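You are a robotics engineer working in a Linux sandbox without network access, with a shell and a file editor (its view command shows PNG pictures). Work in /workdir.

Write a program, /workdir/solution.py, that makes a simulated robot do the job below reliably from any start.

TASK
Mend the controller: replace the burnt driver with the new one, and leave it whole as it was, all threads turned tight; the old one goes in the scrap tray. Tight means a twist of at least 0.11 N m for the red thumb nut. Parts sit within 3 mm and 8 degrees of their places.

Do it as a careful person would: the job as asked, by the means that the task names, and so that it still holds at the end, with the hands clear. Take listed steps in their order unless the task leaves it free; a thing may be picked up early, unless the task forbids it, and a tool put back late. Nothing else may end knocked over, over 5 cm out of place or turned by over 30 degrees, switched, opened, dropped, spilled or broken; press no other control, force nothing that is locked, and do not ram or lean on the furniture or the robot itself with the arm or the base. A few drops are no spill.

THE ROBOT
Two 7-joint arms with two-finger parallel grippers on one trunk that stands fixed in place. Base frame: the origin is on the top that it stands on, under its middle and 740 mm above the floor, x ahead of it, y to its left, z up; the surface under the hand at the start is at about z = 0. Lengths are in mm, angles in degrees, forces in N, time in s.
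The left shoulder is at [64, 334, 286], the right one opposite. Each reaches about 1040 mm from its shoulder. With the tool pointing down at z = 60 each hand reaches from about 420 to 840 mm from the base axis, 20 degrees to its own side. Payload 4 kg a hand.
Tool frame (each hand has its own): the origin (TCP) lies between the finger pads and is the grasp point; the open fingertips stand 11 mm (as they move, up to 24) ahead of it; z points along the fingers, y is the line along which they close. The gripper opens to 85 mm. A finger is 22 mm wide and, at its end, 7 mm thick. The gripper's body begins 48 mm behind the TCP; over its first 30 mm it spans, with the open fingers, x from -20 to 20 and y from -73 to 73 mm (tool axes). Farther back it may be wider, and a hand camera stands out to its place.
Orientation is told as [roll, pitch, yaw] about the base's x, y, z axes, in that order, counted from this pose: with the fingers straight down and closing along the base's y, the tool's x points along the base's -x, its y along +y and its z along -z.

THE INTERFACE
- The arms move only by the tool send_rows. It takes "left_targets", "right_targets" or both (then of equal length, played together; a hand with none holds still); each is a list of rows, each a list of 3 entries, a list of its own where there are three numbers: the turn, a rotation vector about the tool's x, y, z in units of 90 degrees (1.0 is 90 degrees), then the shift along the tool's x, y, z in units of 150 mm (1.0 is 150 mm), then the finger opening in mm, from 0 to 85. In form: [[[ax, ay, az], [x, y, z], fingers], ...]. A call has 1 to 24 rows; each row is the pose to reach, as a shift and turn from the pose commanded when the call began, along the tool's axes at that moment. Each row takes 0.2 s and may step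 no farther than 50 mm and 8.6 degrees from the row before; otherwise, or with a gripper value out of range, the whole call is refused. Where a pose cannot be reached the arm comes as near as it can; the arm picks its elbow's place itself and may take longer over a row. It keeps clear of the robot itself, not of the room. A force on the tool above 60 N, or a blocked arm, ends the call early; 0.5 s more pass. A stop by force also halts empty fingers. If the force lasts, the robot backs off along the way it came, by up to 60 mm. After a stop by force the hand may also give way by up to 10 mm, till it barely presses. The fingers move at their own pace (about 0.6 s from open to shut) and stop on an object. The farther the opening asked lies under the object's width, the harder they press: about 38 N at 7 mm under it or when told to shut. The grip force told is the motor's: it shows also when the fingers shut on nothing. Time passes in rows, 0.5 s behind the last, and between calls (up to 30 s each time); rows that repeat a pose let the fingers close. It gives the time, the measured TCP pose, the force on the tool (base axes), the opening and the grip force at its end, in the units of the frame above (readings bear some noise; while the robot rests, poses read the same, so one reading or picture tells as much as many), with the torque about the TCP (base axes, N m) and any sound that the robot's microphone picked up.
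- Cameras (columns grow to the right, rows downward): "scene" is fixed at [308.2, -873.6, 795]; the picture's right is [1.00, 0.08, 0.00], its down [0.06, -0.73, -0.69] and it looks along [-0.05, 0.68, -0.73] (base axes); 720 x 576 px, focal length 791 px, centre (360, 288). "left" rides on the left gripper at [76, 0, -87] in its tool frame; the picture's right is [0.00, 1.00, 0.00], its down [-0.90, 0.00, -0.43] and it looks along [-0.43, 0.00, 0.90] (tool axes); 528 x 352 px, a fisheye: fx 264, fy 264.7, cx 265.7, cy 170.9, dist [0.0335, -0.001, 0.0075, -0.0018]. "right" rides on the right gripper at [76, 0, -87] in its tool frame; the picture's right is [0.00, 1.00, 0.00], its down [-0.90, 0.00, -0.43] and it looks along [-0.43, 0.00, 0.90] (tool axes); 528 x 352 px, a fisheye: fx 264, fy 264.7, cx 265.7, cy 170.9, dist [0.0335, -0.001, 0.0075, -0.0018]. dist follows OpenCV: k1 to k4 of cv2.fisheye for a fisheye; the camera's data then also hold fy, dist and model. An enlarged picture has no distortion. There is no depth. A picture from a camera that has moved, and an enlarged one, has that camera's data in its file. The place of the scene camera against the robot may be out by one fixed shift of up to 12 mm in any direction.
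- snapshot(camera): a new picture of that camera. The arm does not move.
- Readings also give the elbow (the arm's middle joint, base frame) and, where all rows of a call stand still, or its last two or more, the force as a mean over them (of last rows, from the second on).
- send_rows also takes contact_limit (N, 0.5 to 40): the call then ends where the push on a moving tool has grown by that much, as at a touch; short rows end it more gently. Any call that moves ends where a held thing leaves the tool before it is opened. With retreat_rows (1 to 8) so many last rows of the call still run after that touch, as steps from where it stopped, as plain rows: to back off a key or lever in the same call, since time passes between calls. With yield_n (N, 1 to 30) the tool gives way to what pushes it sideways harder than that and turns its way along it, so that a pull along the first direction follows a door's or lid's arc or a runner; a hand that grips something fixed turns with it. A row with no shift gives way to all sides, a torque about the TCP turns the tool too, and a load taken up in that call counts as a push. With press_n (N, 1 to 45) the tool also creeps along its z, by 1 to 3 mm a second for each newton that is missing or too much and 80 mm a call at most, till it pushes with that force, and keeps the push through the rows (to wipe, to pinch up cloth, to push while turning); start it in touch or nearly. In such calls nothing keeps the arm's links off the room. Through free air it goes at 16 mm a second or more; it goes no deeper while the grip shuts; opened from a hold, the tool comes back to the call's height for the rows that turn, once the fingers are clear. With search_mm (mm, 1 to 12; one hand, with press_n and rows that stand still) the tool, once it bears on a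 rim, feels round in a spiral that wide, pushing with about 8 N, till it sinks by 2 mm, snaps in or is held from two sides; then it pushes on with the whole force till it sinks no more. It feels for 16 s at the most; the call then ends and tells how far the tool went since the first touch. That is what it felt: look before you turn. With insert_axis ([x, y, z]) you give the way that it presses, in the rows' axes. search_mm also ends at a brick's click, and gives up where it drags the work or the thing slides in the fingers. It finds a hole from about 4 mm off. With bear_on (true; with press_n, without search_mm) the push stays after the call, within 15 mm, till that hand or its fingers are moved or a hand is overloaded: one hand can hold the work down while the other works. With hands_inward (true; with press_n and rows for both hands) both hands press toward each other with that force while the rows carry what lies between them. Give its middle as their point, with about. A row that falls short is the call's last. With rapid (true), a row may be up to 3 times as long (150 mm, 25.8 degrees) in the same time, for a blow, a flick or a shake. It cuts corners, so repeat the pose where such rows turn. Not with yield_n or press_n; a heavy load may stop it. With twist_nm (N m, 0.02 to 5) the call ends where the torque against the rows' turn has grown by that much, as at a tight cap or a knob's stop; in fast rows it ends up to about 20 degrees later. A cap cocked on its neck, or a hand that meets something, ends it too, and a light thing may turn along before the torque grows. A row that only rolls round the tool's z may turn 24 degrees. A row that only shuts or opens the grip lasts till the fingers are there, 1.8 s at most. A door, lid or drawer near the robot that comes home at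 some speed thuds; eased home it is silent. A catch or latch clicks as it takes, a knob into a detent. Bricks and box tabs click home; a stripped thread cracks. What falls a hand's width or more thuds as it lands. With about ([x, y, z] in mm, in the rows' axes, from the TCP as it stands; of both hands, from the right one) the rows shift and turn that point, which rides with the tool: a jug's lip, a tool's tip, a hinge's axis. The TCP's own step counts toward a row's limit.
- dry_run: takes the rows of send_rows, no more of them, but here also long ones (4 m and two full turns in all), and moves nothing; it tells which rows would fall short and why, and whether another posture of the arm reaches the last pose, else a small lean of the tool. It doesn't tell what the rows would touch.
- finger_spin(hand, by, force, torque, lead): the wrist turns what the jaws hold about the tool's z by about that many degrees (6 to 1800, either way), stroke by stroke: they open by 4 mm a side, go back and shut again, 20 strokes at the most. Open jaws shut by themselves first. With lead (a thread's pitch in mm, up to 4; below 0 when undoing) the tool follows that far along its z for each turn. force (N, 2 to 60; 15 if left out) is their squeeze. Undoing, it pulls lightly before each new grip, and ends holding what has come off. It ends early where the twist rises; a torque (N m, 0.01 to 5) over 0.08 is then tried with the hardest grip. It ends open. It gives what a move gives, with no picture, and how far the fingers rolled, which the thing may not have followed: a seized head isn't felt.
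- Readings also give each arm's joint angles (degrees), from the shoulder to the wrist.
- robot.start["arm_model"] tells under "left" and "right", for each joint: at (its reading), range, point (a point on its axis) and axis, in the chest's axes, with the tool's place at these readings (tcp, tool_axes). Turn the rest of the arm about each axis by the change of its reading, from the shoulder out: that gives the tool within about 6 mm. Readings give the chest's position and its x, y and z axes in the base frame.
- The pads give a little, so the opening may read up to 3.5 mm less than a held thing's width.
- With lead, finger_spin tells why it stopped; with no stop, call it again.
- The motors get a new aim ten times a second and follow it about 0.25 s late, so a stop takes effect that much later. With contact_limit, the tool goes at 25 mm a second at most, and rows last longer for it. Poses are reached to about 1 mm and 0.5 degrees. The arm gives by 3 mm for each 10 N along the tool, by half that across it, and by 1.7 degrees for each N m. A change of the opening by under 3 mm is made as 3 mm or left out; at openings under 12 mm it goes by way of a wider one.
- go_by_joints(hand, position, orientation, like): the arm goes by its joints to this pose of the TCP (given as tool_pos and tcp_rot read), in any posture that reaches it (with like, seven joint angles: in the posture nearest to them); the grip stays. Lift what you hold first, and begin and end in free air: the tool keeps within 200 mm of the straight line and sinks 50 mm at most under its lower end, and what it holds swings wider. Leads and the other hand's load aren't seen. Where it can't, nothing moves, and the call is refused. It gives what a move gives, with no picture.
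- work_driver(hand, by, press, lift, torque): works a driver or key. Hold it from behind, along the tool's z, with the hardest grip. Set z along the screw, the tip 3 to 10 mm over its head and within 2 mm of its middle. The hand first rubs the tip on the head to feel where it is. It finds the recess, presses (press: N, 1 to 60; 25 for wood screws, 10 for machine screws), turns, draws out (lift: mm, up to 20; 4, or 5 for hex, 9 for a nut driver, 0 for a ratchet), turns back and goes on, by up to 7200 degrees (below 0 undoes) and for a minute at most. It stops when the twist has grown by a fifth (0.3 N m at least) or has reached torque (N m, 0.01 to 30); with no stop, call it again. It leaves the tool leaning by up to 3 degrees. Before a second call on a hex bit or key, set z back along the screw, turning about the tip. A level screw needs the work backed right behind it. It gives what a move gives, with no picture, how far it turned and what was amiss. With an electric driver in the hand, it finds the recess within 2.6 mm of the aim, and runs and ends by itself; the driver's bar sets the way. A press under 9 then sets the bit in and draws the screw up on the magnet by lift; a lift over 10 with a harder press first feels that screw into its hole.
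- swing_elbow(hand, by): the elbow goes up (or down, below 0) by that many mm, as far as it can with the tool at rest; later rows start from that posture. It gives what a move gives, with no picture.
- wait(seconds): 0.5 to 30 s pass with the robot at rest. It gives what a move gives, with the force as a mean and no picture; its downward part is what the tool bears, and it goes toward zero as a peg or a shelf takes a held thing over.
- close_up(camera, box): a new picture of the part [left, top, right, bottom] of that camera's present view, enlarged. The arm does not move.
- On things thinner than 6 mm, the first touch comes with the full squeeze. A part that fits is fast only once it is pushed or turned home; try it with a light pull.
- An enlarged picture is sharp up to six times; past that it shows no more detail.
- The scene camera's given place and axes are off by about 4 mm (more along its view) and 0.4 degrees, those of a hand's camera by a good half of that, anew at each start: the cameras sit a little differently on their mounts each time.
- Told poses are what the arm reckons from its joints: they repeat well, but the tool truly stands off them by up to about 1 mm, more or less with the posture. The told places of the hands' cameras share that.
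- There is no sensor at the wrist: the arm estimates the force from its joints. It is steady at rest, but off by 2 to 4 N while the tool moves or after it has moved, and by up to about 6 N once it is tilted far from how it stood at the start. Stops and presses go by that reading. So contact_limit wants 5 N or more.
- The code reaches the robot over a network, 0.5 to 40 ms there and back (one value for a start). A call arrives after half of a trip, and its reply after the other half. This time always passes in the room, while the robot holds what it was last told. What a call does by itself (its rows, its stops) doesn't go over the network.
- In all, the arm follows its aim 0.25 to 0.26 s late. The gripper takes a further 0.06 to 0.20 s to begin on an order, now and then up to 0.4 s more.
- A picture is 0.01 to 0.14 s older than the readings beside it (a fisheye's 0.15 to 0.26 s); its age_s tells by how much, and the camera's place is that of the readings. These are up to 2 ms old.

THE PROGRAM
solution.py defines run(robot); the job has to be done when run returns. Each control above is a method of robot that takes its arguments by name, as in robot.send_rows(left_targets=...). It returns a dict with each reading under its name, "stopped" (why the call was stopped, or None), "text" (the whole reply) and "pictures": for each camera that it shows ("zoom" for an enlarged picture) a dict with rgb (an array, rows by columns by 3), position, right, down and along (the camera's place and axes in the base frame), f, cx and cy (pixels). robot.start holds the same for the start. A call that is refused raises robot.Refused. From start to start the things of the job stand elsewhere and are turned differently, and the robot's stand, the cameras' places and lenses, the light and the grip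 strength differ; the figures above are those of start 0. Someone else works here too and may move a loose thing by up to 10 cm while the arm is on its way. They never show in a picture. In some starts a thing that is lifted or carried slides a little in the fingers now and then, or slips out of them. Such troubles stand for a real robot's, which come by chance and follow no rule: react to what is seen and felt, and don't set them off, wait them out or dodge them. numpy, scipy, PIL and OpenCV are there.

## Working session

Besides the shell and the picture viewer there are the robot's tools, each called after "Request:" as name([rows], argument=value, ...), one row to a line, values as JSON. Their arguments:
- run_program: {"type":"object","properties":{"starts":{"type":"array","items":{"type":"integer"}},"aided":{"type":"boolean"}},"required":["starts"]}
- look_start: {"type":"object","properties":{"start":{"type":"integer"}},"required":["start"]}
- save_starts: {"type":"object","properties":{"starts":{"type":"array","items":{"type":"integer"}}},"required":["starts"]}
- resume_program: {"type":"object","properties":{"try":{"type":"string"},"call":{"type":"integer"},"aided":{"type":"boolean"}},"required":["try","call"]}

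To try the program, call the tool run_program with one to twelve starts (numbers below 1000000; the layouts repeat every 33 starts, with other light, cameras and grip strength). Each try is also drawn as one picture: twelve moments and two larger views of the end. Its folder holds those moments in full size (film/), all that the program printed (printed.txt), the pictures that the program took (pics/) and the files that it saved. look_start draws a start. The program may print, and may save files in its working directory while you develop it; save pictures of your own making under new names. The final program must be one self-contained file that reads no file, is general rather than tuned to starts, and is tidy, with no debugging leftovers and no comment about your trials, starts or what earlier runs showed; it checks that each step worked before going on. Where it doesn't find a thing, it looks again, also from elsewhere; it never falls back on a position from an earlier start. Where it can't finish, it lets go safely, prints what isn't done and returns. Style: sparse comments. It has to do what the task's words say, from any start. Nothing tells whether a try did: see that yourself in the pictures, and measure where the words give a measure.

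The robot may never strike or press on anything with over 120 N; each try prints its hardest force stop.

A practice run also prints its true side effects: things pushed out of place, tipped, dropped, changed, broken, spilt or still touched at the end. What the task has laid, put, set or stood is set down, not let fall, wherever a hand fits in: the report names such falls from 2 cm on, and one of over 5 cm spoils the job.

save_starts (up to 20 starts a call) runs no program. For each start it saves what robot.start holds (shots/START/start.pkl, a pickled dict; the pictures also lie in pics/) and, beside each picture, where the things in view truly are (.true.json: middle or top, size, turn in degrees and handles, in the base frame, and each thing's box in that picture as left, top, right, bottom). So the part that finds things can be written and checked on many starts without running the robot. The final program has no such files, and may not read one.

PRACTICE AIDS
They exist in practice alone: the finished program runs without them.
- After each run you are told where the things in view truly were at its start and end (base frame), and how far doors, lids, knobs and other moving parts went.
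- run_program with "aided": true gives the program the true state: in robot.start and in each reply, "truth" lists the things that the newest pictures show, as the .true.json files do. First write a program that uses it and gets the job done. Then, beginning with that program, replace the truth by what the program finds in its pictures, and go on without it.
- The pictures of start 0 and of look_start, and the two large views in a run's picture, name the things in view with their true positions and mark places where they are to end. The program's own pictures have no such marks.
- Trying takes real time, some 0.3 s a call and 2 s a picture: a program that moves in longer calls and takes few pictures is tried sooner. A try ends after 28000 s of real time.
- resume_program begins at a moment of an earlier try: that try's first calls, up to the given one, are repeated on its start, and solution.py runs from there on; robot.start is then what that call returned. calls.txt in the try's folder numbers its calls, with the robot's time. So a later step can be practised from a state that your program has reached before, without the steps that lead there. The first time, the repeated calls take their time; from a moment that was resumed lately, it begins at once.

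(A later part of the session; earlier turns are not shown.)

```bash
cd /workdir && cat src/5_room.py src/6_sight.py
```

```text
TRAVEL_HEIGHT, REST_HEIGHT = 110.0, 370.0
VIA_LIMITS = (-165, 200, TRAVEL_HEIGHT, -155, -60), (165, 760, 450, 155, 60)
CELL = 6
BALL = np.vstack([drum(0, 0, 0, 1, 10), drum(0, 0, (-0.7, 0.7), 0.7, 8), UP, -UP])
CAMERA_POST = np.vstack([chain((-10, 0, 115), (-150, 0, 725), 23, 26), chain((-100, 0, 790), (-160, 0, 780), 65, 2),
                         chain((-85, 14, 95), (52, 14, 95), 18, 9), chain((-85, -14, 95), (52, -14, 95), 18, 9),
                         chain((0, 0, 15), (0, 0, 55), 46, 3)])
LEAFLET = np.vstack([lattice((-210, 210), (-96, 100), 0), lattice((-210, 210), 48, 268)])


def outside(*depths):
    """Distance from a convex body, given how far beyond each of its faces a point lies."""
    depths = np.stack(depths, -1)
    return length(np.maximum(depths, 0)) + np.minimum(depths.max(-1), 0)


def gap_between(balls, others):
    low, high = balls[..., :3].min((0, 1)) - 200, balls[..., :3].max((0, 1)) + 200
    gap = np.full(len(balls), 200.0)
    for other in others[((others[:, :3] > low) & (others[:, :3] < high)).all(1)]:
        gap = np.minimum(gap, (length(balls[..., :3] - other[:3]) - balls[..., 3]).min(1) - other[3])
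    return gap


class Room:
    """What stands round the arms: where the table is bare and where a hand may go."""

    def __init__(self, arms, things):
        self.arms, self.things = arms, things
        self.fixed = np.vstack([CAMERA_POST] + [arm.foot for arm in arms])
        self.cells = floor_grid((150, 0), 900, CELL)
        self.table, self.bare, self.seen = (np.zeros(self.cells.shape[:2], bool) for _ in range(3))
        self.visited = np.vstack([self.fixed] + [arm.balls() for arm in arms])
        self.leaflet = self.walls = self.rim = None
        self.random = np.random.default_rng(0)

    def partner(self, arm):
        return self.arms[arm is self.arms[0]]

    def mask_robot(self, view, viewer=None):
        for ball in np.vstack([self.fixed] + [arm.balls() for arm in self.arms if arm is not viewer]):
            if view.camera.inverse()(ball[:3])[2] > ball[3]:
                view.hide(ball[:3] + ball[3] * BALL)
        return view

    def note(self, view):
        """Adds a wide view to the map of the table."""
        vote = votes([view], "table", self.cells)
        vote[length(self.cells - view.camera.p) > 3 * view.camera.p[2]] = 0
        self.seen |= vote != 0
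        self.table |= cv2.morphologyEx((vote > 0.3).astype(np.uint8), cv2.MORPH_OPEN, np.ones((3, 3))) > 0
        self.bare = self.table & (vote > -0.6)
        _, labels, stats, _ = cv2.connectedComponentsWithStats(self.table.astype(np.uint8))
        wide = self.cells[self.table & (stats[labels, cv2.CC_STAT_AREA] > 150)]
        feet = [arm.shoulder for arm in self.arms] + [np.zeros(3)]
        self.rim = cv2.convexHull(np.vstack([wide, *feet])[:, :2].astype(np.float32))[:, 0]
        self.place_walls()

    def place_walls(self):
        """A wall may stand anywhere behind the leaflet, beyond the table seen so far."""
        angles = np.arange(0, 360, 15) if self.leaflet is None else self.leaflet.yaw + 90 + np.arange(-21, 22, 3)
        normals = heading(angles)
        reached = (self.visited[:, :3] @ normals.T + self.visited[:, 3:] + 15).max(0)
        self.walls = normals, np.maximum((self.rim @ normals[:, :2].T).max(0), reached)

    def on_table(self, point, margin=0):
        return cv2.pointPolygonTest(self.rim, (float(point[0]), float(point[1])), True) > margin

    def bareness(self, points, mover):
        """How far the table is bare round each point."""
        free = self.bare.copy() if mover.held else self.table | mover.covers(self.cells, 25)
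        for thing in self.things:
            if thing is not mover and thing.frame is not None and not thing.fitted:
                free &= ~thing.covers(self.cells, 12)
        index = np.clip(np.rint((points - self.cells[0, 0]) / CELL).astype(int), 0, len(free) - 1)
        return CELL * cv2.distanceTransform(free.astype(np.uint8), cv2.DIST_L2, 5)[index[..., 0], index[..., 1]]

    def clearance(self, arm, stances, opening, load=None, lean=8.0, swing=25.0, others=False, beside=None):
        """The room left round the arm at each stance; below zero it cannot go there."""
        stances = np.atleast_2d(stances)
        hand, links, whole = arm.balls_at(stances, opening, load, swing)
        partner = self.partner(arm)
        points, radii, polars = whole[..., :3], whole[..., 3], np.abs(arm.polar(stances))
        gaps = [(lean - arm.posture(stances)[1]) * 8, (TWIST_LIMIT - polars[:, 3]) * 2, (168 - polars[:, 0]) * 2,
                gap_between(hand, self.fixed), gap_between(links, CAMERA_POST), gap_between(whole, partner.foot) - 15,
                ((self.walls[1] - points @ self.walls[0].T).min(-1) - radii).min(1) - 10]
        if self.leaflet is None:
            gaps.append((points[..., 2] - radii).min(1) - 280)
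        else:
            x, y, z = np.moveaxis(self.leaflet.inverse()(points), -1, 0)
            slant = np.maximum.reduce([(-96 - y + 0.53 * z) / 1.132, (y - 100 + 0.19 * z) / 1.018, z - 268])
            gaps.append((outside(np.abs(x) - 210, slant) - radii).min(1) - 10)
        if others:
            # The robot keeps its arms apart by itself, so a near miss counts for little.
            gap = gap_between(whole, partner.balls()) - 10
            gaps.append(np.maximum(gap, gap / 8))
        for thing in self.things if beside else ():
            if thing is not beside and thing.frame is not None:
                depths = np.abs(thing.frame.inverse()(hand[..., :3]) - thing.size * UP / 2) - thing.size / 2
                gap = (outside(*np.moveaxis(depths, -1, 0)) - hand[..., 3]).min(1) + 3
                gaps.append(np.where(thing.covers(stances[:, :3]), np.inf, gap))
        return np.min(gaps, 0)

    def route(self, arm, goal, opening):
        """Stances, a row apart, that lead round the arm's foot and over the work to the goal."""
        first, last = arm.polar(arm.stance), arm.polar(goal)
        ends = self.clearance(arm, [arm.stance, goal], opening, arm.load, others=True)

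        def lifted(polar, z):
            return np.array([*polar[:2], max(polar[2], z), *polar[3:]])

        def rows(vias):
            corners = [first, lifted(first, TRAVEL_HEIGHT), *vias, lifted(last, TRAVEL_HEIGHT), last]
            path = [first[None]]
            for a, b in zip(corners, corners[1:]):
                turn, out, up, twist, pitch = b - a
                travel = length(np.array([np.radians(turn) * max(a[1], b[1]), out, up]))
                n = int(np.ceil(max(travel / 36, np.hypot(turn + twist, pitch) / 7.2, abs(twist) / 11) - 0.01))
                path.append(np.linspace(a, b, n + 1)[1:])
            return arm.unpolar(np.vstack(path))

        def judged(vias):
            """How much room the way lacks in all, and the least that it has."""
            fine = np.repeat(rows(vias), 2, 0)
            room = self.clearance(arm, (fine[1:] + fine[:-1]) / 2, opening, arm.load, others=True)
            count = np.arange(len(room))
            wanted = np.minimum(12, np.minimum(ends[0] + count, ends[1] + count[::-1])) - 2
            return length(np.maximum(wanted - room, 0)), room.min(), vias

        a, b = lifted(first, TRAVEL_HEIGHT), lifted(last, TRAVEL_HEIGHT)
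        plans = [np.linspace(a, b, 5)[1:4]] + [np.linspace(lifted(a, z), lifted(b, z), 3) for z in (200, REST_HEIGHT)]
        for mix in itertools.product((0, 1), (0, 1), (0, 1), (0, 0.5, 1), (0.5,)):
            via = a + (b - a) * mix
            plans.append(np.array([(a + via) / 2, via, (via + b) / 2]))
        plans.sort(key=lambda vias: len(rows(vias)))
        best = judged(plans.pop(0))
        for count in range(600):
            lack, least, vias = best
            if lack == 0 or count > 200 and least > min(3, ends.min()):
                break
            nudge = self.random.normal(size=(self.random.choice((1, 3)), 5)) * (15, 80, 60, 50, 5)
            nudge *= self.random.random() * (self.random.random(nudge.shape) < 0.4) * 2
            vias = plans.pop(0) if plans else np.clip(vias + nudge, *VIA_LIMITS)
            best = min(best, judged(vias), key=lambda result: result[0])
        if best[1] < min(0, ends.min()) - 3:
            raise Trouble(f"the {arm.side} arm has no clear way there")
        return rows(best[2])[1:]

    def lookouts(self, arm, points):
        """Stances from which the hand's camera sees these points, with the share that each sees."""
        polars = self.random.uniform((-150, 200, 210, -140, 0), (150, 640, 360, 140, 0), (2500, 5))
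        stances = arm.unpolar(polars)
        stances = stances[length(stances[:, None, :2] - points[:, :2]).min(1) < 260][:500]
        if len(stances):
            stances = stances[self.clearance(arm, stances, 85, lean=4) > 25]
        shares = []
        for stance in stances:
            camera = level(*stance[:4]) @ arm.mount
            pixels = arm.lens.pixels(camera.inverse()(points)) / arm.lens.size
            rays, balls = points - camera.p, self.fixed[:, :3] - camera.p
            nearest = rays[:, None] * np.clip(rays @ balls.T / length(rays)[:, None] ** 2, 0, 1)[..., None]
            unblocked = (length(nearest - balls) > self.fixed[:, 3] + 8).all(1)
            inside = ((pixels > (0.12, 0.05)) & (pixels < (0.88, 0.58))).all(1)
            shares.append((unblocked * inside * ramp(length(rays), 1100, 300)).mean())
        return stances, np.array(shares)
class Sight:
    """Finds things: roughly from afar, and exactly from near with a hand's camera."""

    def __init__(self, robot):
        self.robot = robot
        self.arms = [Arm(robot, "left"), Arm(robot, "right")]
        self.controller, self.hood, self.tray = Controller(), Hood(), Tray()
        self.nuts = [Nut(-STUD_X), Nut(STUD_X)]
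        self.spare, self.burnt = Driver("new driver", "purple"), Driver("burnt driver", "dark")
        self.things = [self.controller, self.hood, self.tray, self.spare, self.burnt, *self.nuts]
        self.room = Room(self.arms, self.things)
        self.scene_shift = np.zeros(3)

    def scene_view(self):
        view = View(self.robot.snapshot(camera="scene")["pictures"]["scene"])
        view.camera = view.camera.shifted(self.scene_shift)
        self.room.note(self.room.mask_robot(view))
        return view

    def hand_view(self, arm):
        view = self.room.mask_robot(arm.picture(), arm)
        if arm.load:
            view.hide((arm.frame @ arm.load.held)(arm.load.box(4)))
        self.room.note(view)
        return view

    def calibrate(self, arm):
        """Places a hand's camera by where it sees the finger pads."""
        parts = finger_parts(arm.fingers(22))
        view = arm.picture(arm.frame(lattice(-11, (-23, 23), (-4, 31))), border=14)
        view.clear[:] = 1
        fits = [fit(view, parts, arm.frame @ Frame(start), (3, 3, 4, 0, 0, 0), (2.5, 1.5, 1, 0.6, 0.4))
                for start in lattice((-2.5, 2.5), (-3, 0, 3), 0)]
        frame, share = max(fits, key=lambda result: result[1])
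        if share > 0.75:
            arm.mount, arm.calibrated = frame.inverse() @ view.camera, True

    def lookalikes(self, thing):
        """What else might be taken for the thing, as convex bodies."""
        bodies = [frame(thing.box(5)) for frame in thing.decoys]
        if self.room.leaflet and thing.pattern is not CLOSED_PATTERN:
            bodies.append(self.room.leaflet(LEAFLET * (0.96, 0.9, 1) + 20 * UP))
        for other in self.things:
            if thing.colour and other.colour == thing.colour and other is not thing and other.frame and not other.held:
                bodies.append(other.frame(other.box(2)))
        if isinstance(thing, Driver) and self.controller.pattern is OPEN_PATTERN:
            bodies += [self.controller.frame(thing.box(3) + (x, 0, DRIVER_SEAT)) for x in self.controller.filled]
        return bodies

    def spot(self, thing, views, span, least=0.5):
        """The thing's rough frame within span of its last place, or None."""
        last, others = thing.frame or level(150, 0), self.lookalikes(thing)
        if thing.pattern:
            turn = thing.period / 2 if span > 40 else 16
            views = [view.without(others) for view in views]
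            found, score = match(views, thing.pattern, last.p, span, last.yaw + np.arange(-turn, turn + 1, 8))
            if thing.pattern is not OPEN_PATTERN:
                found = level(*found.p, last.yaw + wrap(found.yaw - last.yaw, 180))
            return found if score > least else None
        places = []
        for view in views:
            for place, area in blobs(view, thing.colour, last.p[2] + thing.middle[2]):
                pixel = tuple(view.project(place))
                if 130 < area < 900 and all(cv2.pointPolygonTest(view.outline(b), pixel, False) < 0 for b in others):
                    if length(place[:2] - last.p[:2]) < span and self.room.on_table(place):
                        places.append(level(*place[:2], last.p[2], last.yaw))
            if places:
                return min(places, key=lambda frame: apart(frame, last))
        return None

    def measure(self, thing, arm, doubt=15, either_way=False):
        """Measures a thing that stands near its last place; tells whether it does."""
        view = arm.picture(thing.frame(thing.box() * (1, 1, 0.9) + np.sign(thing.box()) * (doubt, doubt, 0)))
        if arm.load:
            view.hide((arm.frame @ arm.load.held)(arm.load.box(2)))
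        guesses = [thing.frame]
        if rough := self.spot(thing, [view], 40, least=0.2):
            turned = [rough @ level(0, 0, 0, turn) for turn in range(0, 360, 20)]
            guesses += turned if isinstance(thing, Driver) else round_about(rough, 4)
        if either_way:
            guesses += [guess @ level(0, 0, 0, 180) for guess in guesses]
        freedom = (5, 5, 1.5, 0.3, 0.3, 10) if thing.pattern else (5, 5, 0.05, 0, 0, 10)
        frame, share = best_fit(view, thing, guesses, freedom)
        if share > thing.likeness:
            thing.frame = level(*frame.p[:2], thing.frame.p[2], frame.yaw if thing.period else thing.frame.yaw)
        return share > thing.likeness

    def measure_held(self, arm, resting_at=None, view=None):
        """Measures how the load sits in the fingers; tells whether that could be seen.

        One picture hardly shows depth, so either the load rests at a known height or it may only have sagged.
        """
        thing = arm.load
        guess, freedom = arm.frame @ thing.held, (0.5, 0.4, 4, 0.3, 1.5, 1)
        if resting_at is not None:
            guess, freedom = guess.shifted((resting_at - guess.p[2]) * UP), (3, 1, 0.05, 0.3, 0.5, 1)
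        if thing is self.hood:
            freedom = (3, 1, 4, 0.5, 4, 1)
        view = view or arm.picture(guess(thing.box(6)))
        frame, share = fit(view, thing.parts(guess.inverse()(view.camera.p)), guess,
                           np.kron(np.eye(2), arm.frame.R) * freedom, (6, 4, 2.5, 1.5, 0.8, 0.6))
        if share > 0.55:
            thing.held = arm.frame.inverse() @ frame
        return share > 0.55

    def find_stud(self, arm, seat):
        """A stud hardly shows against the hood, but the dark gap round it does."""
        view = arm.picture(seat(lattice((-15, 15), (-15, 15), 0)))
        hole, score = sweep([view], STUD_GAP_PATTERN, seat.p, 6, 0.2, [arm.frame.yaw])
        return hole.p if score > 0.3 else seat.p

    def measure_both(self, arm, points, resting_at=None):
        """Measures the load and the controller in one picture, so that the arm's own errors drop out."""
        controller, view = self.controller, arm.picture(points)
        self.measure_held(arm, resting_at, view)
        view.hide((arm.frame @ arm.load.held)(arm.load.box(1.5)))
        frame, share = best_fit(view, controller, round_about(controller.frame, 4),
                                (2, 2, 0.3, 0, 0, 0.7), (2.5, 1.5, 0.8, 0.6), enough=0.6)
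        if share > 0.25:
            controller.frame = level(*frame.p[:2], 0, frame.yaw)
```

```bash
cd /workdir && cat src/7_hands.py src/8_rescue.py
```

```text
HOVER = 36.0


def place_of(frame):
    return np.array([*frame.p, frame.yaw])


def holding_stances(places, grips):
    """The hand's stances for grips (stances in a thing's frame) on it at places (x, y, z, yaw)."""
    places, grips = np.atleast_2d(places), np.atleast_2d(grips)
    out = grips[:, :1] * heading(places[:, 3]) + grips[:, 1:2] * heading(places[:, 3] + 90) + grips[:, 2:3] * UP
    return np.column_stack([places[:, :3] + out, places[:, 3] + grips[:, 3], 0 * places[:, 3] + grips[:, 4]])


def turned_places(points, step=15):
    return np.array([(*point, yaw) for point in np.atleast_2d(points) for yaw in range(0, 360, step)])


class Hands(Sight):
    """Moves the arms about, picks things up and sets them down."""

    def travel(self, arm, goal, order=None):
        goal = np.array(goal, float)
        order = arm.order if order is None else order
        opening = max(order, arm.read("opening"))
        for _ in range(4):
            target = arm.frame_at(goal)
            if apart(arm.frame, target) < 12 and length(rotvec_of(target.R @ arm.frame.R.T)) < 12:
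                stopped = arm.line(target, order=order)
            else:
                stopped = self.follow(arm, self.room.route(arm, goal, opening), order)
            self.check_hold(arm)
            arm.raise_elbow(10 if stopped else 22)
            arm.settle(0.3)
            if length(arm.frame.p - target.p) < 3 and length(rotvec_of(target.R @ arm.frame.R.T)) < 2:
                return
        raise Trouble(f"the {arm.side} arm does not get there")

    def follow(self, arm, path, order):
        """Plays a route in pieces, so that the elbow can be raised between them."""
        turning = np.cumsum(np.abs(np.diff(arm.polar(np.vstack([arm.stance, path]))[:, [0, 3]], axis=0)).max(1))
        pieces = int(max(np.ceil(turning[-1] / 70), np.ceil(len(path) / 24)))
        for k, piece in enumerate(np.array_split(path, pieces)):
            if k:
                arm.raise_elbow()
            frames = arm.spaced([arm.frame_at(stance) for stance in piece])
            for first in range(0, len(frames), 24):
                part = frames[first:first + 24]
                high = np.maximum.accumulate([frame.p[2] > TRAVEL_HEIGHT - 5 for frame in part])
                if stopped := arm.send(part, [order if clear else arm.order for clear in high]):
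                    return stopped
            arm.settle(0.3)
        return None

    def rest(self, arm, taken):
        """Puts an arm up where it is clear of these spheres, without passing a wall or the camera's post."""
        now = arm.polar(arm.stance)
        turns = np.arange(-150, 151, 10)
        polars = np.array([now] + [(turn, radius, REST_HEIGHT, np.clip(now[3], -140, 140), 0)
                                   for turn in turns for radius in (260, 350, 440, 530)])
        stances = arm.unpolar(polars)
        hand, links, _ = arm.balls_at(stances, 85)
        room = self.room.clearance(arm, stances, 85, others=True)
        gap = np.minimum(gap_between(links, taken), 100)
        scores = gap_between(hand, taken) + gap + 6 * np.minimum(np.minimum(room, gap), 30)
        scores -= 0.6 * np.abs(polars[:, 0] - now[0]) + 0.1 * np.abs(polars[:, 1] - 350) + 1000 * (room < 0)
        for barred in turns[self.room.clearance(arm, stances[1:], 85).reshape(len(turns), -1).max(1) < 5]:
            scores -= 400 * ((polars[:, 0] - barred) * (now[0] - barred) < 0)
        scores[0] += 45 if now[2] > REST_HEIGHT - 20 else -np.inf
        for _ in range(5):
            try:
                if scores.argmax():
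                    self.travel(arm, stances[scores.argmax()])
                return
            except Trouble:
                scores -= 1000 * (np.abs(polars[:, 0] - polars[scores.argmax(), 0]) < 35)
        raise Trouble(f"the {arm.side} arm cannot get out of the way")

    def move(self, arm, goal, order=None):
        """Travels to a stance, after sending the other arm away from the route and the work."""
        way = arm.unpolar(np.linspace(arm.polar(arm.stance), arm.polar(goal), 10))
        way[:, 2] = np.maximum(way[:, 2], TRAVEL_HEIGHT)
        work = [(*thing.frame.p[:2], z, 90) for thing in self.things if thing.frame for z in (150, 350)]
        self.rest(self.room.partner(arm), np.vstack([*arm.balls_at(way, 85)[2], *work]))
        if not arm.calibrated and not arm.load and arm.frame.p[2] > TRAVEL_HEIGHT - 15:
            self.calibrate(arm)
        self.travel(arm, goal, order)

    def effort(self, arm, stances):
        """About how many seconds it takes to get there."""
        change = np.abs(arm.polar(stances) - arm.polar(arm.stance))
        partner_at_work = self.room.partner(arm).frame.p[2] < REST_HEIGHT - 20
        return change[:, 0] / 30 + change[:, 3] / 25 + length(change[:, 1:3]) / 180 + 6 * partner_at_work

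    def scout(self, points):
        """Takes a hand's camera to where it sees most of these points."""
        points = points[::len(points) // 80 + 1]
        choices = []
        for arm in [arm for arm in self.arms if arm.load] or self.arms:
            stances, shares = self.room.lookouts(arm, points)
            if len(stances):
                scores = shares - 0.012 * self.effort(arm, stances)
                choices.append((scores.max(), arm, stances[scores.argmax()]))
        if not choices:
            raise Trouble("no hand can get a view there")
        _, arm, stance = max(choices, key=lambda choice: choice[0])
        self.move(arm, stance)
        return self.hand_view(arm)

    def viewpoints(self, arms, point, tours, yaw=None):
        """An arm and the stances of one tour, a list of offsets from the point along the hand's axes."""
        choices = []
        for arm, tour in itertools.product(arms, tours):
            stances = [holding_stances(turned_places(point * (1, 1, 0)), (*xy, TRAVEL_HEIGHT, 0, 0)) for xy in tour]
            room = np.min([self.room.clearance(arm, one, 85, arm.load, lean=5) for one in stances], 0)
            cost = self.effort(arm, stances[0]) + 10 * arm.has_failed(stances[0])
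            cost += 0 if yaw is None else np.abs(wrap(stances[0][:, 3] - yaw)) / 12
            choices += zip(np.minimum(room, 15) - cost, itertools.repeat(arm), zip(*stances))
        return max(choices, key=lambda choice: choice[0])[1:]

    def locate(self, thing, arm=None):
        """Looks for a thing round its last place, then from elsewhere, then all over the table."""
        room = self.room
        room.seen[:] = False
        if arm and arm.frame.p[2] < TRAVEL_HEIGHT - 5:
            self.travel(arm, np.r_[arm.stance[:2], TRAVEL_HEIGHT, arm.stance[3:]])
        views = ([self.hand_view(arm)] if arm else []) + [self.scene_view()]
        centre = (thing.frame or self.controller.frame or level(200, 0)).p * (1, 1, 0)
        for span in (150, 150, 300, 300, 450, 450, 600, 600) if thing.frame else (350, 350, 450, 450, 600, 600):
            if found := self.spot(thing, views, span + 100 if thing.frame else 750):
                thing.frame = found
                return
            near = length(room.cells - centre) < span
            unseen = [cell for cell in room.cells[near & ~room.seen][::5] if room.on_table(cell, 20)]
            views = [self.scout(np.vstack(unseen + [room.cells[near][::60]]))]
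        raise Trouble(f"the {thing.name} is nowhere to be seen")

    def rate(self, arm, thing, stances):
        """The room for working at these stances, coming from above."""
        beside = thing if stances[:, 2].max() < 30 else None
        low = self.room.clearance(arm, stances, thing.opening, thing, lean=2.5, beside=beside)
        high = np.column_stack([stances[:, :2], np.full(len(stances), TRAVEL_HEIGHT), stances[:, 3:]])
        return np.minimum(low, self.room.clearance(arm, high, thing.opening, thing)) - 30 * arm.has_failed(stances)

    def grips(self, thing, pitches=(0,), yaws=None):
        x, y, z = thing.handle
        return np.array([(x, y, z + 0.13 * abs(pitch), yaw, pitch)
                         for yaw in yaws or thing.grip_yaws for pitch in pitches])

    def onward(self, arm, thing, grips, goals):
        """For each grip, the most room that it leaves at any of the goals for this arm."""
        if goals is None:
            return np.full(len(grips), np.inf)
        if arm not in goals:
            return np.full(len(grips), -np.inf)
        return np.array([self.rate(arm, thing, holding_stances(goals[arm], grip)).max() for grip in grips])

    def choose_grip(self, thing, goals):
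        """An arm and a grip for the thing, and whether they also serve at its goal."""
        loose = thing.frame.p[2] < 8
        yaws = range(0, 360, 90) if loose and isinstance(thing, Driver) else None
        leaning = self.grips(thing, range(-24, 25, 3) if loose else range(-6, 7, 2), yaws)
        for grips, ends in ((self.grips(thing), goals), (leaning, None)):
            stances = holding_stances(place_of(thing.frame), grips)
            choices = []
            for arm in self.arms:
                room = np.minimum(self.rate(arm, thing, stances), self.onward(arm, thing, grips, ends))
                scores = np.minimum(room, 18) - self.effort(arm, stances) - 0.8 * np.abs(grips[:, 4])
                choices += [(score, arm, grip) for score, grip, gap in zip(scores, grips, room) if gap > 0]
            if choices:
                return *max(choices, key=lambda choice: choice[0])[1:], ends is goals
        raise Trouble(f"neither hand can get at the {thing.name}")

    def hover(self, arm, stance, order=None, height=HOVER):
        try:
            self.move(arm, stance + (0, 0, height, 0, 0), order)
        except Trouble:
            arm.failed.append(stance)
            raise

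    def approach(self, thing, choose):
        """Brings an open hand over the thing, until it is seen to be right under it."""
        for _ in range(7):
            arm, grip, *more = choose()
            expected, stance = thing.frame, holding_stances(place_of(thing.frame), grip)[0]
            self.hover(arm, stance, thing.opening)
            if not self.measure(thing, arm):
                self.find_again(thing, arm)
                if apart(thing.frame, expected) < 12:
                    arm.failed.append(stance)
                    if not thing.fitted:
                        thing.astray = True
                        break
            elif apart(thing.frame, expected) < 6 and abs(wrap(thing.frame.yaw - expected.yaw)) < 8:
                return arm, grip, *more
        raise Trouble(f"the {thing.name} cannot be made out")

    def find_again(self, thing, arm):
        sought, before = self.controller if thing.fitted else thing, self.controller.frame
        self.locate(sought, arm)
        self.carry_fitted(self.controller.frame @ before.inverse())

    def carry_fitted(self, motion):
        """What sits on the controller moves with it."""
        for thing in self.things:
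            if thing.fitted:
                thing.frame = motion @ thing.frame

    def descend(self, arm, thing, stance, start):
        target = arm.frame_at(stance)
        stopped = arm.line(target.shifted(start * UP)) or arm.line(target, 4, contact_limit=9)
        if arm.frame.p[2] > target.p[2] + 2:
            arm.failed.append(stance)
            arm.rise(HOVER)
            raise Trouble(f"the fingers {'met something at' if stopped else 'do not reach'} the {thing.name}")

    def go_down_to(self, arm, thing, grip):
        self.descend(arm, thing, holding_stances(place_of(thing.frame), grip)[0], thing.size[2] - grip[2] + 9)

    def grasp(self, arm, thing):
        opening = arm.order
        arm.fingers(thing.squeeze)
        if not arm.grips(thing):
            arm.fingers(opening)
            arm.rise(HOVER)
            raise Trouble(f"the fingers missed the {thing.name}")
        arm.load, thing.held = thing, arm.frame.inverse() @ thing.frame
        if thing is not self.burnt and not thing.astray:
            self.measure_held(arm, resting_at=thing.frame.p[2])

    def check_hold(self, arm):
        thing = arm.load
        if thing and not arm.grips(thing):
            fallen = arm.frame @ thing.held
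            thing.frame, thing.held, thing.astray, arm.load = level(*fallen.p[:2], 0, fallen.yaw), None, True, None
            raise Trouble(f"the {thing.name} slipped out")

    def fetch(self, thing, goals):
        """Gets the thing into a hand that can take it to one of the goals, by way of the table if need be."""
        for _ in range(4):
            arm, grip, serves = self.approach(thing, lambda: self.choose_grip(thing, goals))
            self.go_down_to(arm, thing, grip)
            self.grasp(arm, thing)
            self.lift(arm)
            if serves:
                return arm
            self.put_aside(arm, goals)
        raise Trouble(f"the {thing.name} cannot be brought to its place")

    def lift(self, arm):
        thing = arm.load
        if thing.frame.p[2] > 8 and arm.rise(24, 3, contact_limit=30) and arm.grips(thing):
            self.let_go(arm, thing.frame)
            raise Trouble(f"the {thing.name} does not come loose")
        self.check_hold(arm)

    def bare_places(self, arm, thing):
        """Places (x, y, z, yaw) in the arm's reach where the thing can stand, and how inconvenient each is."""
        points = self.room.cells[::3, ::3].reshape(-1, 3)
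        points = points[(self.room.bareness(points, thing) > 40) & (np.abs(arm.radius(points) - 475) < 260)]
        points = points[np.argsort(length(points - self.controller.frame.p))]
        places = turned_places(np.vstack([points[:300], points[300::4]]), 20).reshape(-1, 4)
        spare = np.min([self.room.bareness(places[:, :3] + x * heading(places[:, 3]), thing) - radius
                        for x, radius in thing.footprint], 0)
        if not (spare > 0).any():
            raise Trouble(f"there is no room for the {thing.name}")
        cost = length(places[:, :3] - self.controller.frame.p) / 15 - np.minimum(spare, 20) / 2.5
        return places[spare > 0], cost[spare > 0]

    def put_aside(self, arm, goals=None):
        """Sets the load down on bare table; with goals, so that a hand can take it on to them."""
        thing = arm.load
        self.scene_view()
        places, cost = self.bare_places(arm, thing)
        stances = holding_stances(places, stance_of(thing.held.inverse()))
        room = self.rate(arm, thing, stances)
        if goals is not None:
            grips = self.grips(thing)
            takers = [self.rate(other, thing, holding_stances(places, grip)) for other in self.arms
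                      for grip in grips[self.onward(other, thing, grips, goals) > 0][::len(grips) // 4 or 1]]
            room = np.minimum(room, np.max(takers or [0 * room], 0))
        if room.max() <= 0:
            raise Trouble(f"there is no room for the {thing.name}")
        best = np.where(room > 0, np.minimum(room, 20) - cost - self.effort(arm, stances), -np.inf).argmax()
        self.set_down(arm, level(*places[best]))

    def holding_at(self, arm, frame):
        """The hand's stance that puts its load at this frame."""
        return stance_of(frame @ arm.load.held.inverse())

    def lower(self, arm, frame, start=12.0, force=6.0, beyond=4.0, step=1.5):
        """Eases the load down to a frame until it bears; gives how far above that it stopped."""
        target = arm.frame_at(self.holding_at(arm, frame))
        arm.line(target.shifted(start * UP))
        self.check_hold(arm)
        arm.line(target.shifted(-beyond * UP), step, contact_limit=force)
        self.check_hold(arm)
        return arm.measured().p[2] - target.p[2]

    def set_down(self, arm, frame):
        stance = self.holding_at(arm, frame)
        self.hover(arm, stance, height=16)
        if not -4 < self.lower(arm, frame, start=12, beyond=8) < 8:
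            arm.failed.append(stance)
            arm.rise(HOVER)
            raise Trouble(f"the {arm.load.name} finds no footing there")
        self.let_go(arm, frame)

    def let_go(self, arm, frame):
        thing = arm.load
        arm.fingers(max(thing.opening, arm.read("opening") + 12))
        thing.frame, thing.held, arm.load = frame, None, None
        arm.rise(HOVER, 18)
        arm.settle()
PITCH_RANGE = (-42, 50)


class Rescue(Hands):
    """Picks up a part that has fallen, however it lies, and stands it upright on bare table."""

    def inspect(self, thing):
        """Looks from above and from aslant to find how high the thing lies, then how it is turned."""
        rough, views = thing.frame, []
        arm, stances = self.viewpoints(self.arms, rough.p, [[(76, 0), (-45, 0)]])
        for stance in stances:
            self.move(arm, stance, 85)
            views.append(arm.picture(np.vstack([level(*rough.p[:2], z)(thing.box(12)) for z in (0, 56)])))
        sightings = []
        for z in range(-8, 64, 4):
            thing.frame = level(*rough.p[:2], z, rough.yaw)
            above, aslant = (self.spot(thing, [view], 60, least=0.2) for view in views)
            if above and aslant:
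                sightings.append((apart(above, aslant), above))
        thing.frame = rough
        if not sightings:
            return False
        middle = min(sightings, key=lambda sighting: sighting[0])[1] @ Frame(thing.middle)
        guesses = [middle @ Frame((0, 0, 0), spin(yaw * UP) @ spin(tip)) @ Frame(-thing.middle)
                   for tip in thing.tips for yaw in thing.yaws]
        frame, share = best_fit(views[1], thing, guesses, (4, 4, 2, 10, 10, 12), enough=0.97)
        if share > 0.6:
            thing.frame = frame
        return share > 0.6

    def tipped_grips(self, thing):
        """Stances that grip a tipped thing so that pitching the hand rights it, and the pitch that would."""
        frame = thing.frame
        centre = frame(thing.middle)
        floor = max(frame(np.vstack([points for points, _ in thing.parts(-UP)]))[:, 2].min(), 0)
        across = heading(np.array(thing.grip_axes)) @ frame.R.T
        for axis in across[np.abs(across[:, 2]) < np.abs(across[:, 2]).min() + 0.1]:
            yaw = bearing(axis) - 90
            tipped = np.degrees(np.arctan2(frame.R[:, 2] @ heading(yaw), frame.R[2, 2]))
            pitch = np.clip(tipped if abs(tipped) < 30 else tipped * 0.56, *PITCH_RANGE)
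            sine, cosine = np.sin(np.radians(pitch)), np.cos(np.radians(pitch))
            x, y, z = centre - 7 * sine * heading(yaw) - 4 * cosine * UP
            yield np.array([x, y, max(z, floor + 1.5 + 4 * cosine + 11 * abs(sine)), yaw, pitch]), pitch - tipped

    def turn_up(self, thing):
        choices = [(min(self.rate(arm, thing, stance[None])[0], 18) - self.effort(arm, stance[None])[0] / 3,
                    arm, stance, pitch) for stance, pitch in self.tipped_grips(thing) for arm in self.arms]
        _, arm, stance, pitch = max(choices, key=lambda choice: choice[0])
        self.hover(arm, stance, min(thing.size[1] * 1.2 + 18, 85), height=1.5 * thing.size[2] + 15)
        self.descend(arm, thing, stance, thing.size[2] + 9)
        self.grasp(arm, thing)
        self.lift(arm)
        centre = thing.held(thing.middle)
        thing.held = Frame(centre, spin((0, -np.clip(pitch, *PITCH_RANGE), 0))) @ Frame(-thing.middle - 4 * UP)
        self.put_aside(arm)

    def retrieve(self, thing):
        for _ in range(6):
            self.locate(thing, min(self.arms, key=lambda arm: apart(arm.frame, thing.frame)))
            if not self.inspect(thing):
                thing.decoys.append(thing.frame)
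            elif thing.frame.tilt < 10 and thing.frame.p[2] < 6 and not self.tray.covers(thing.frame.p):
                thing.frame, thing.astray = level(*thing.frame.p[:2], 0, thing.frame.yaw), False
                return
            else:
                self.turn_up(thing)
        raise Trouble(f"the {thing.name} cannot be stood up again")
```

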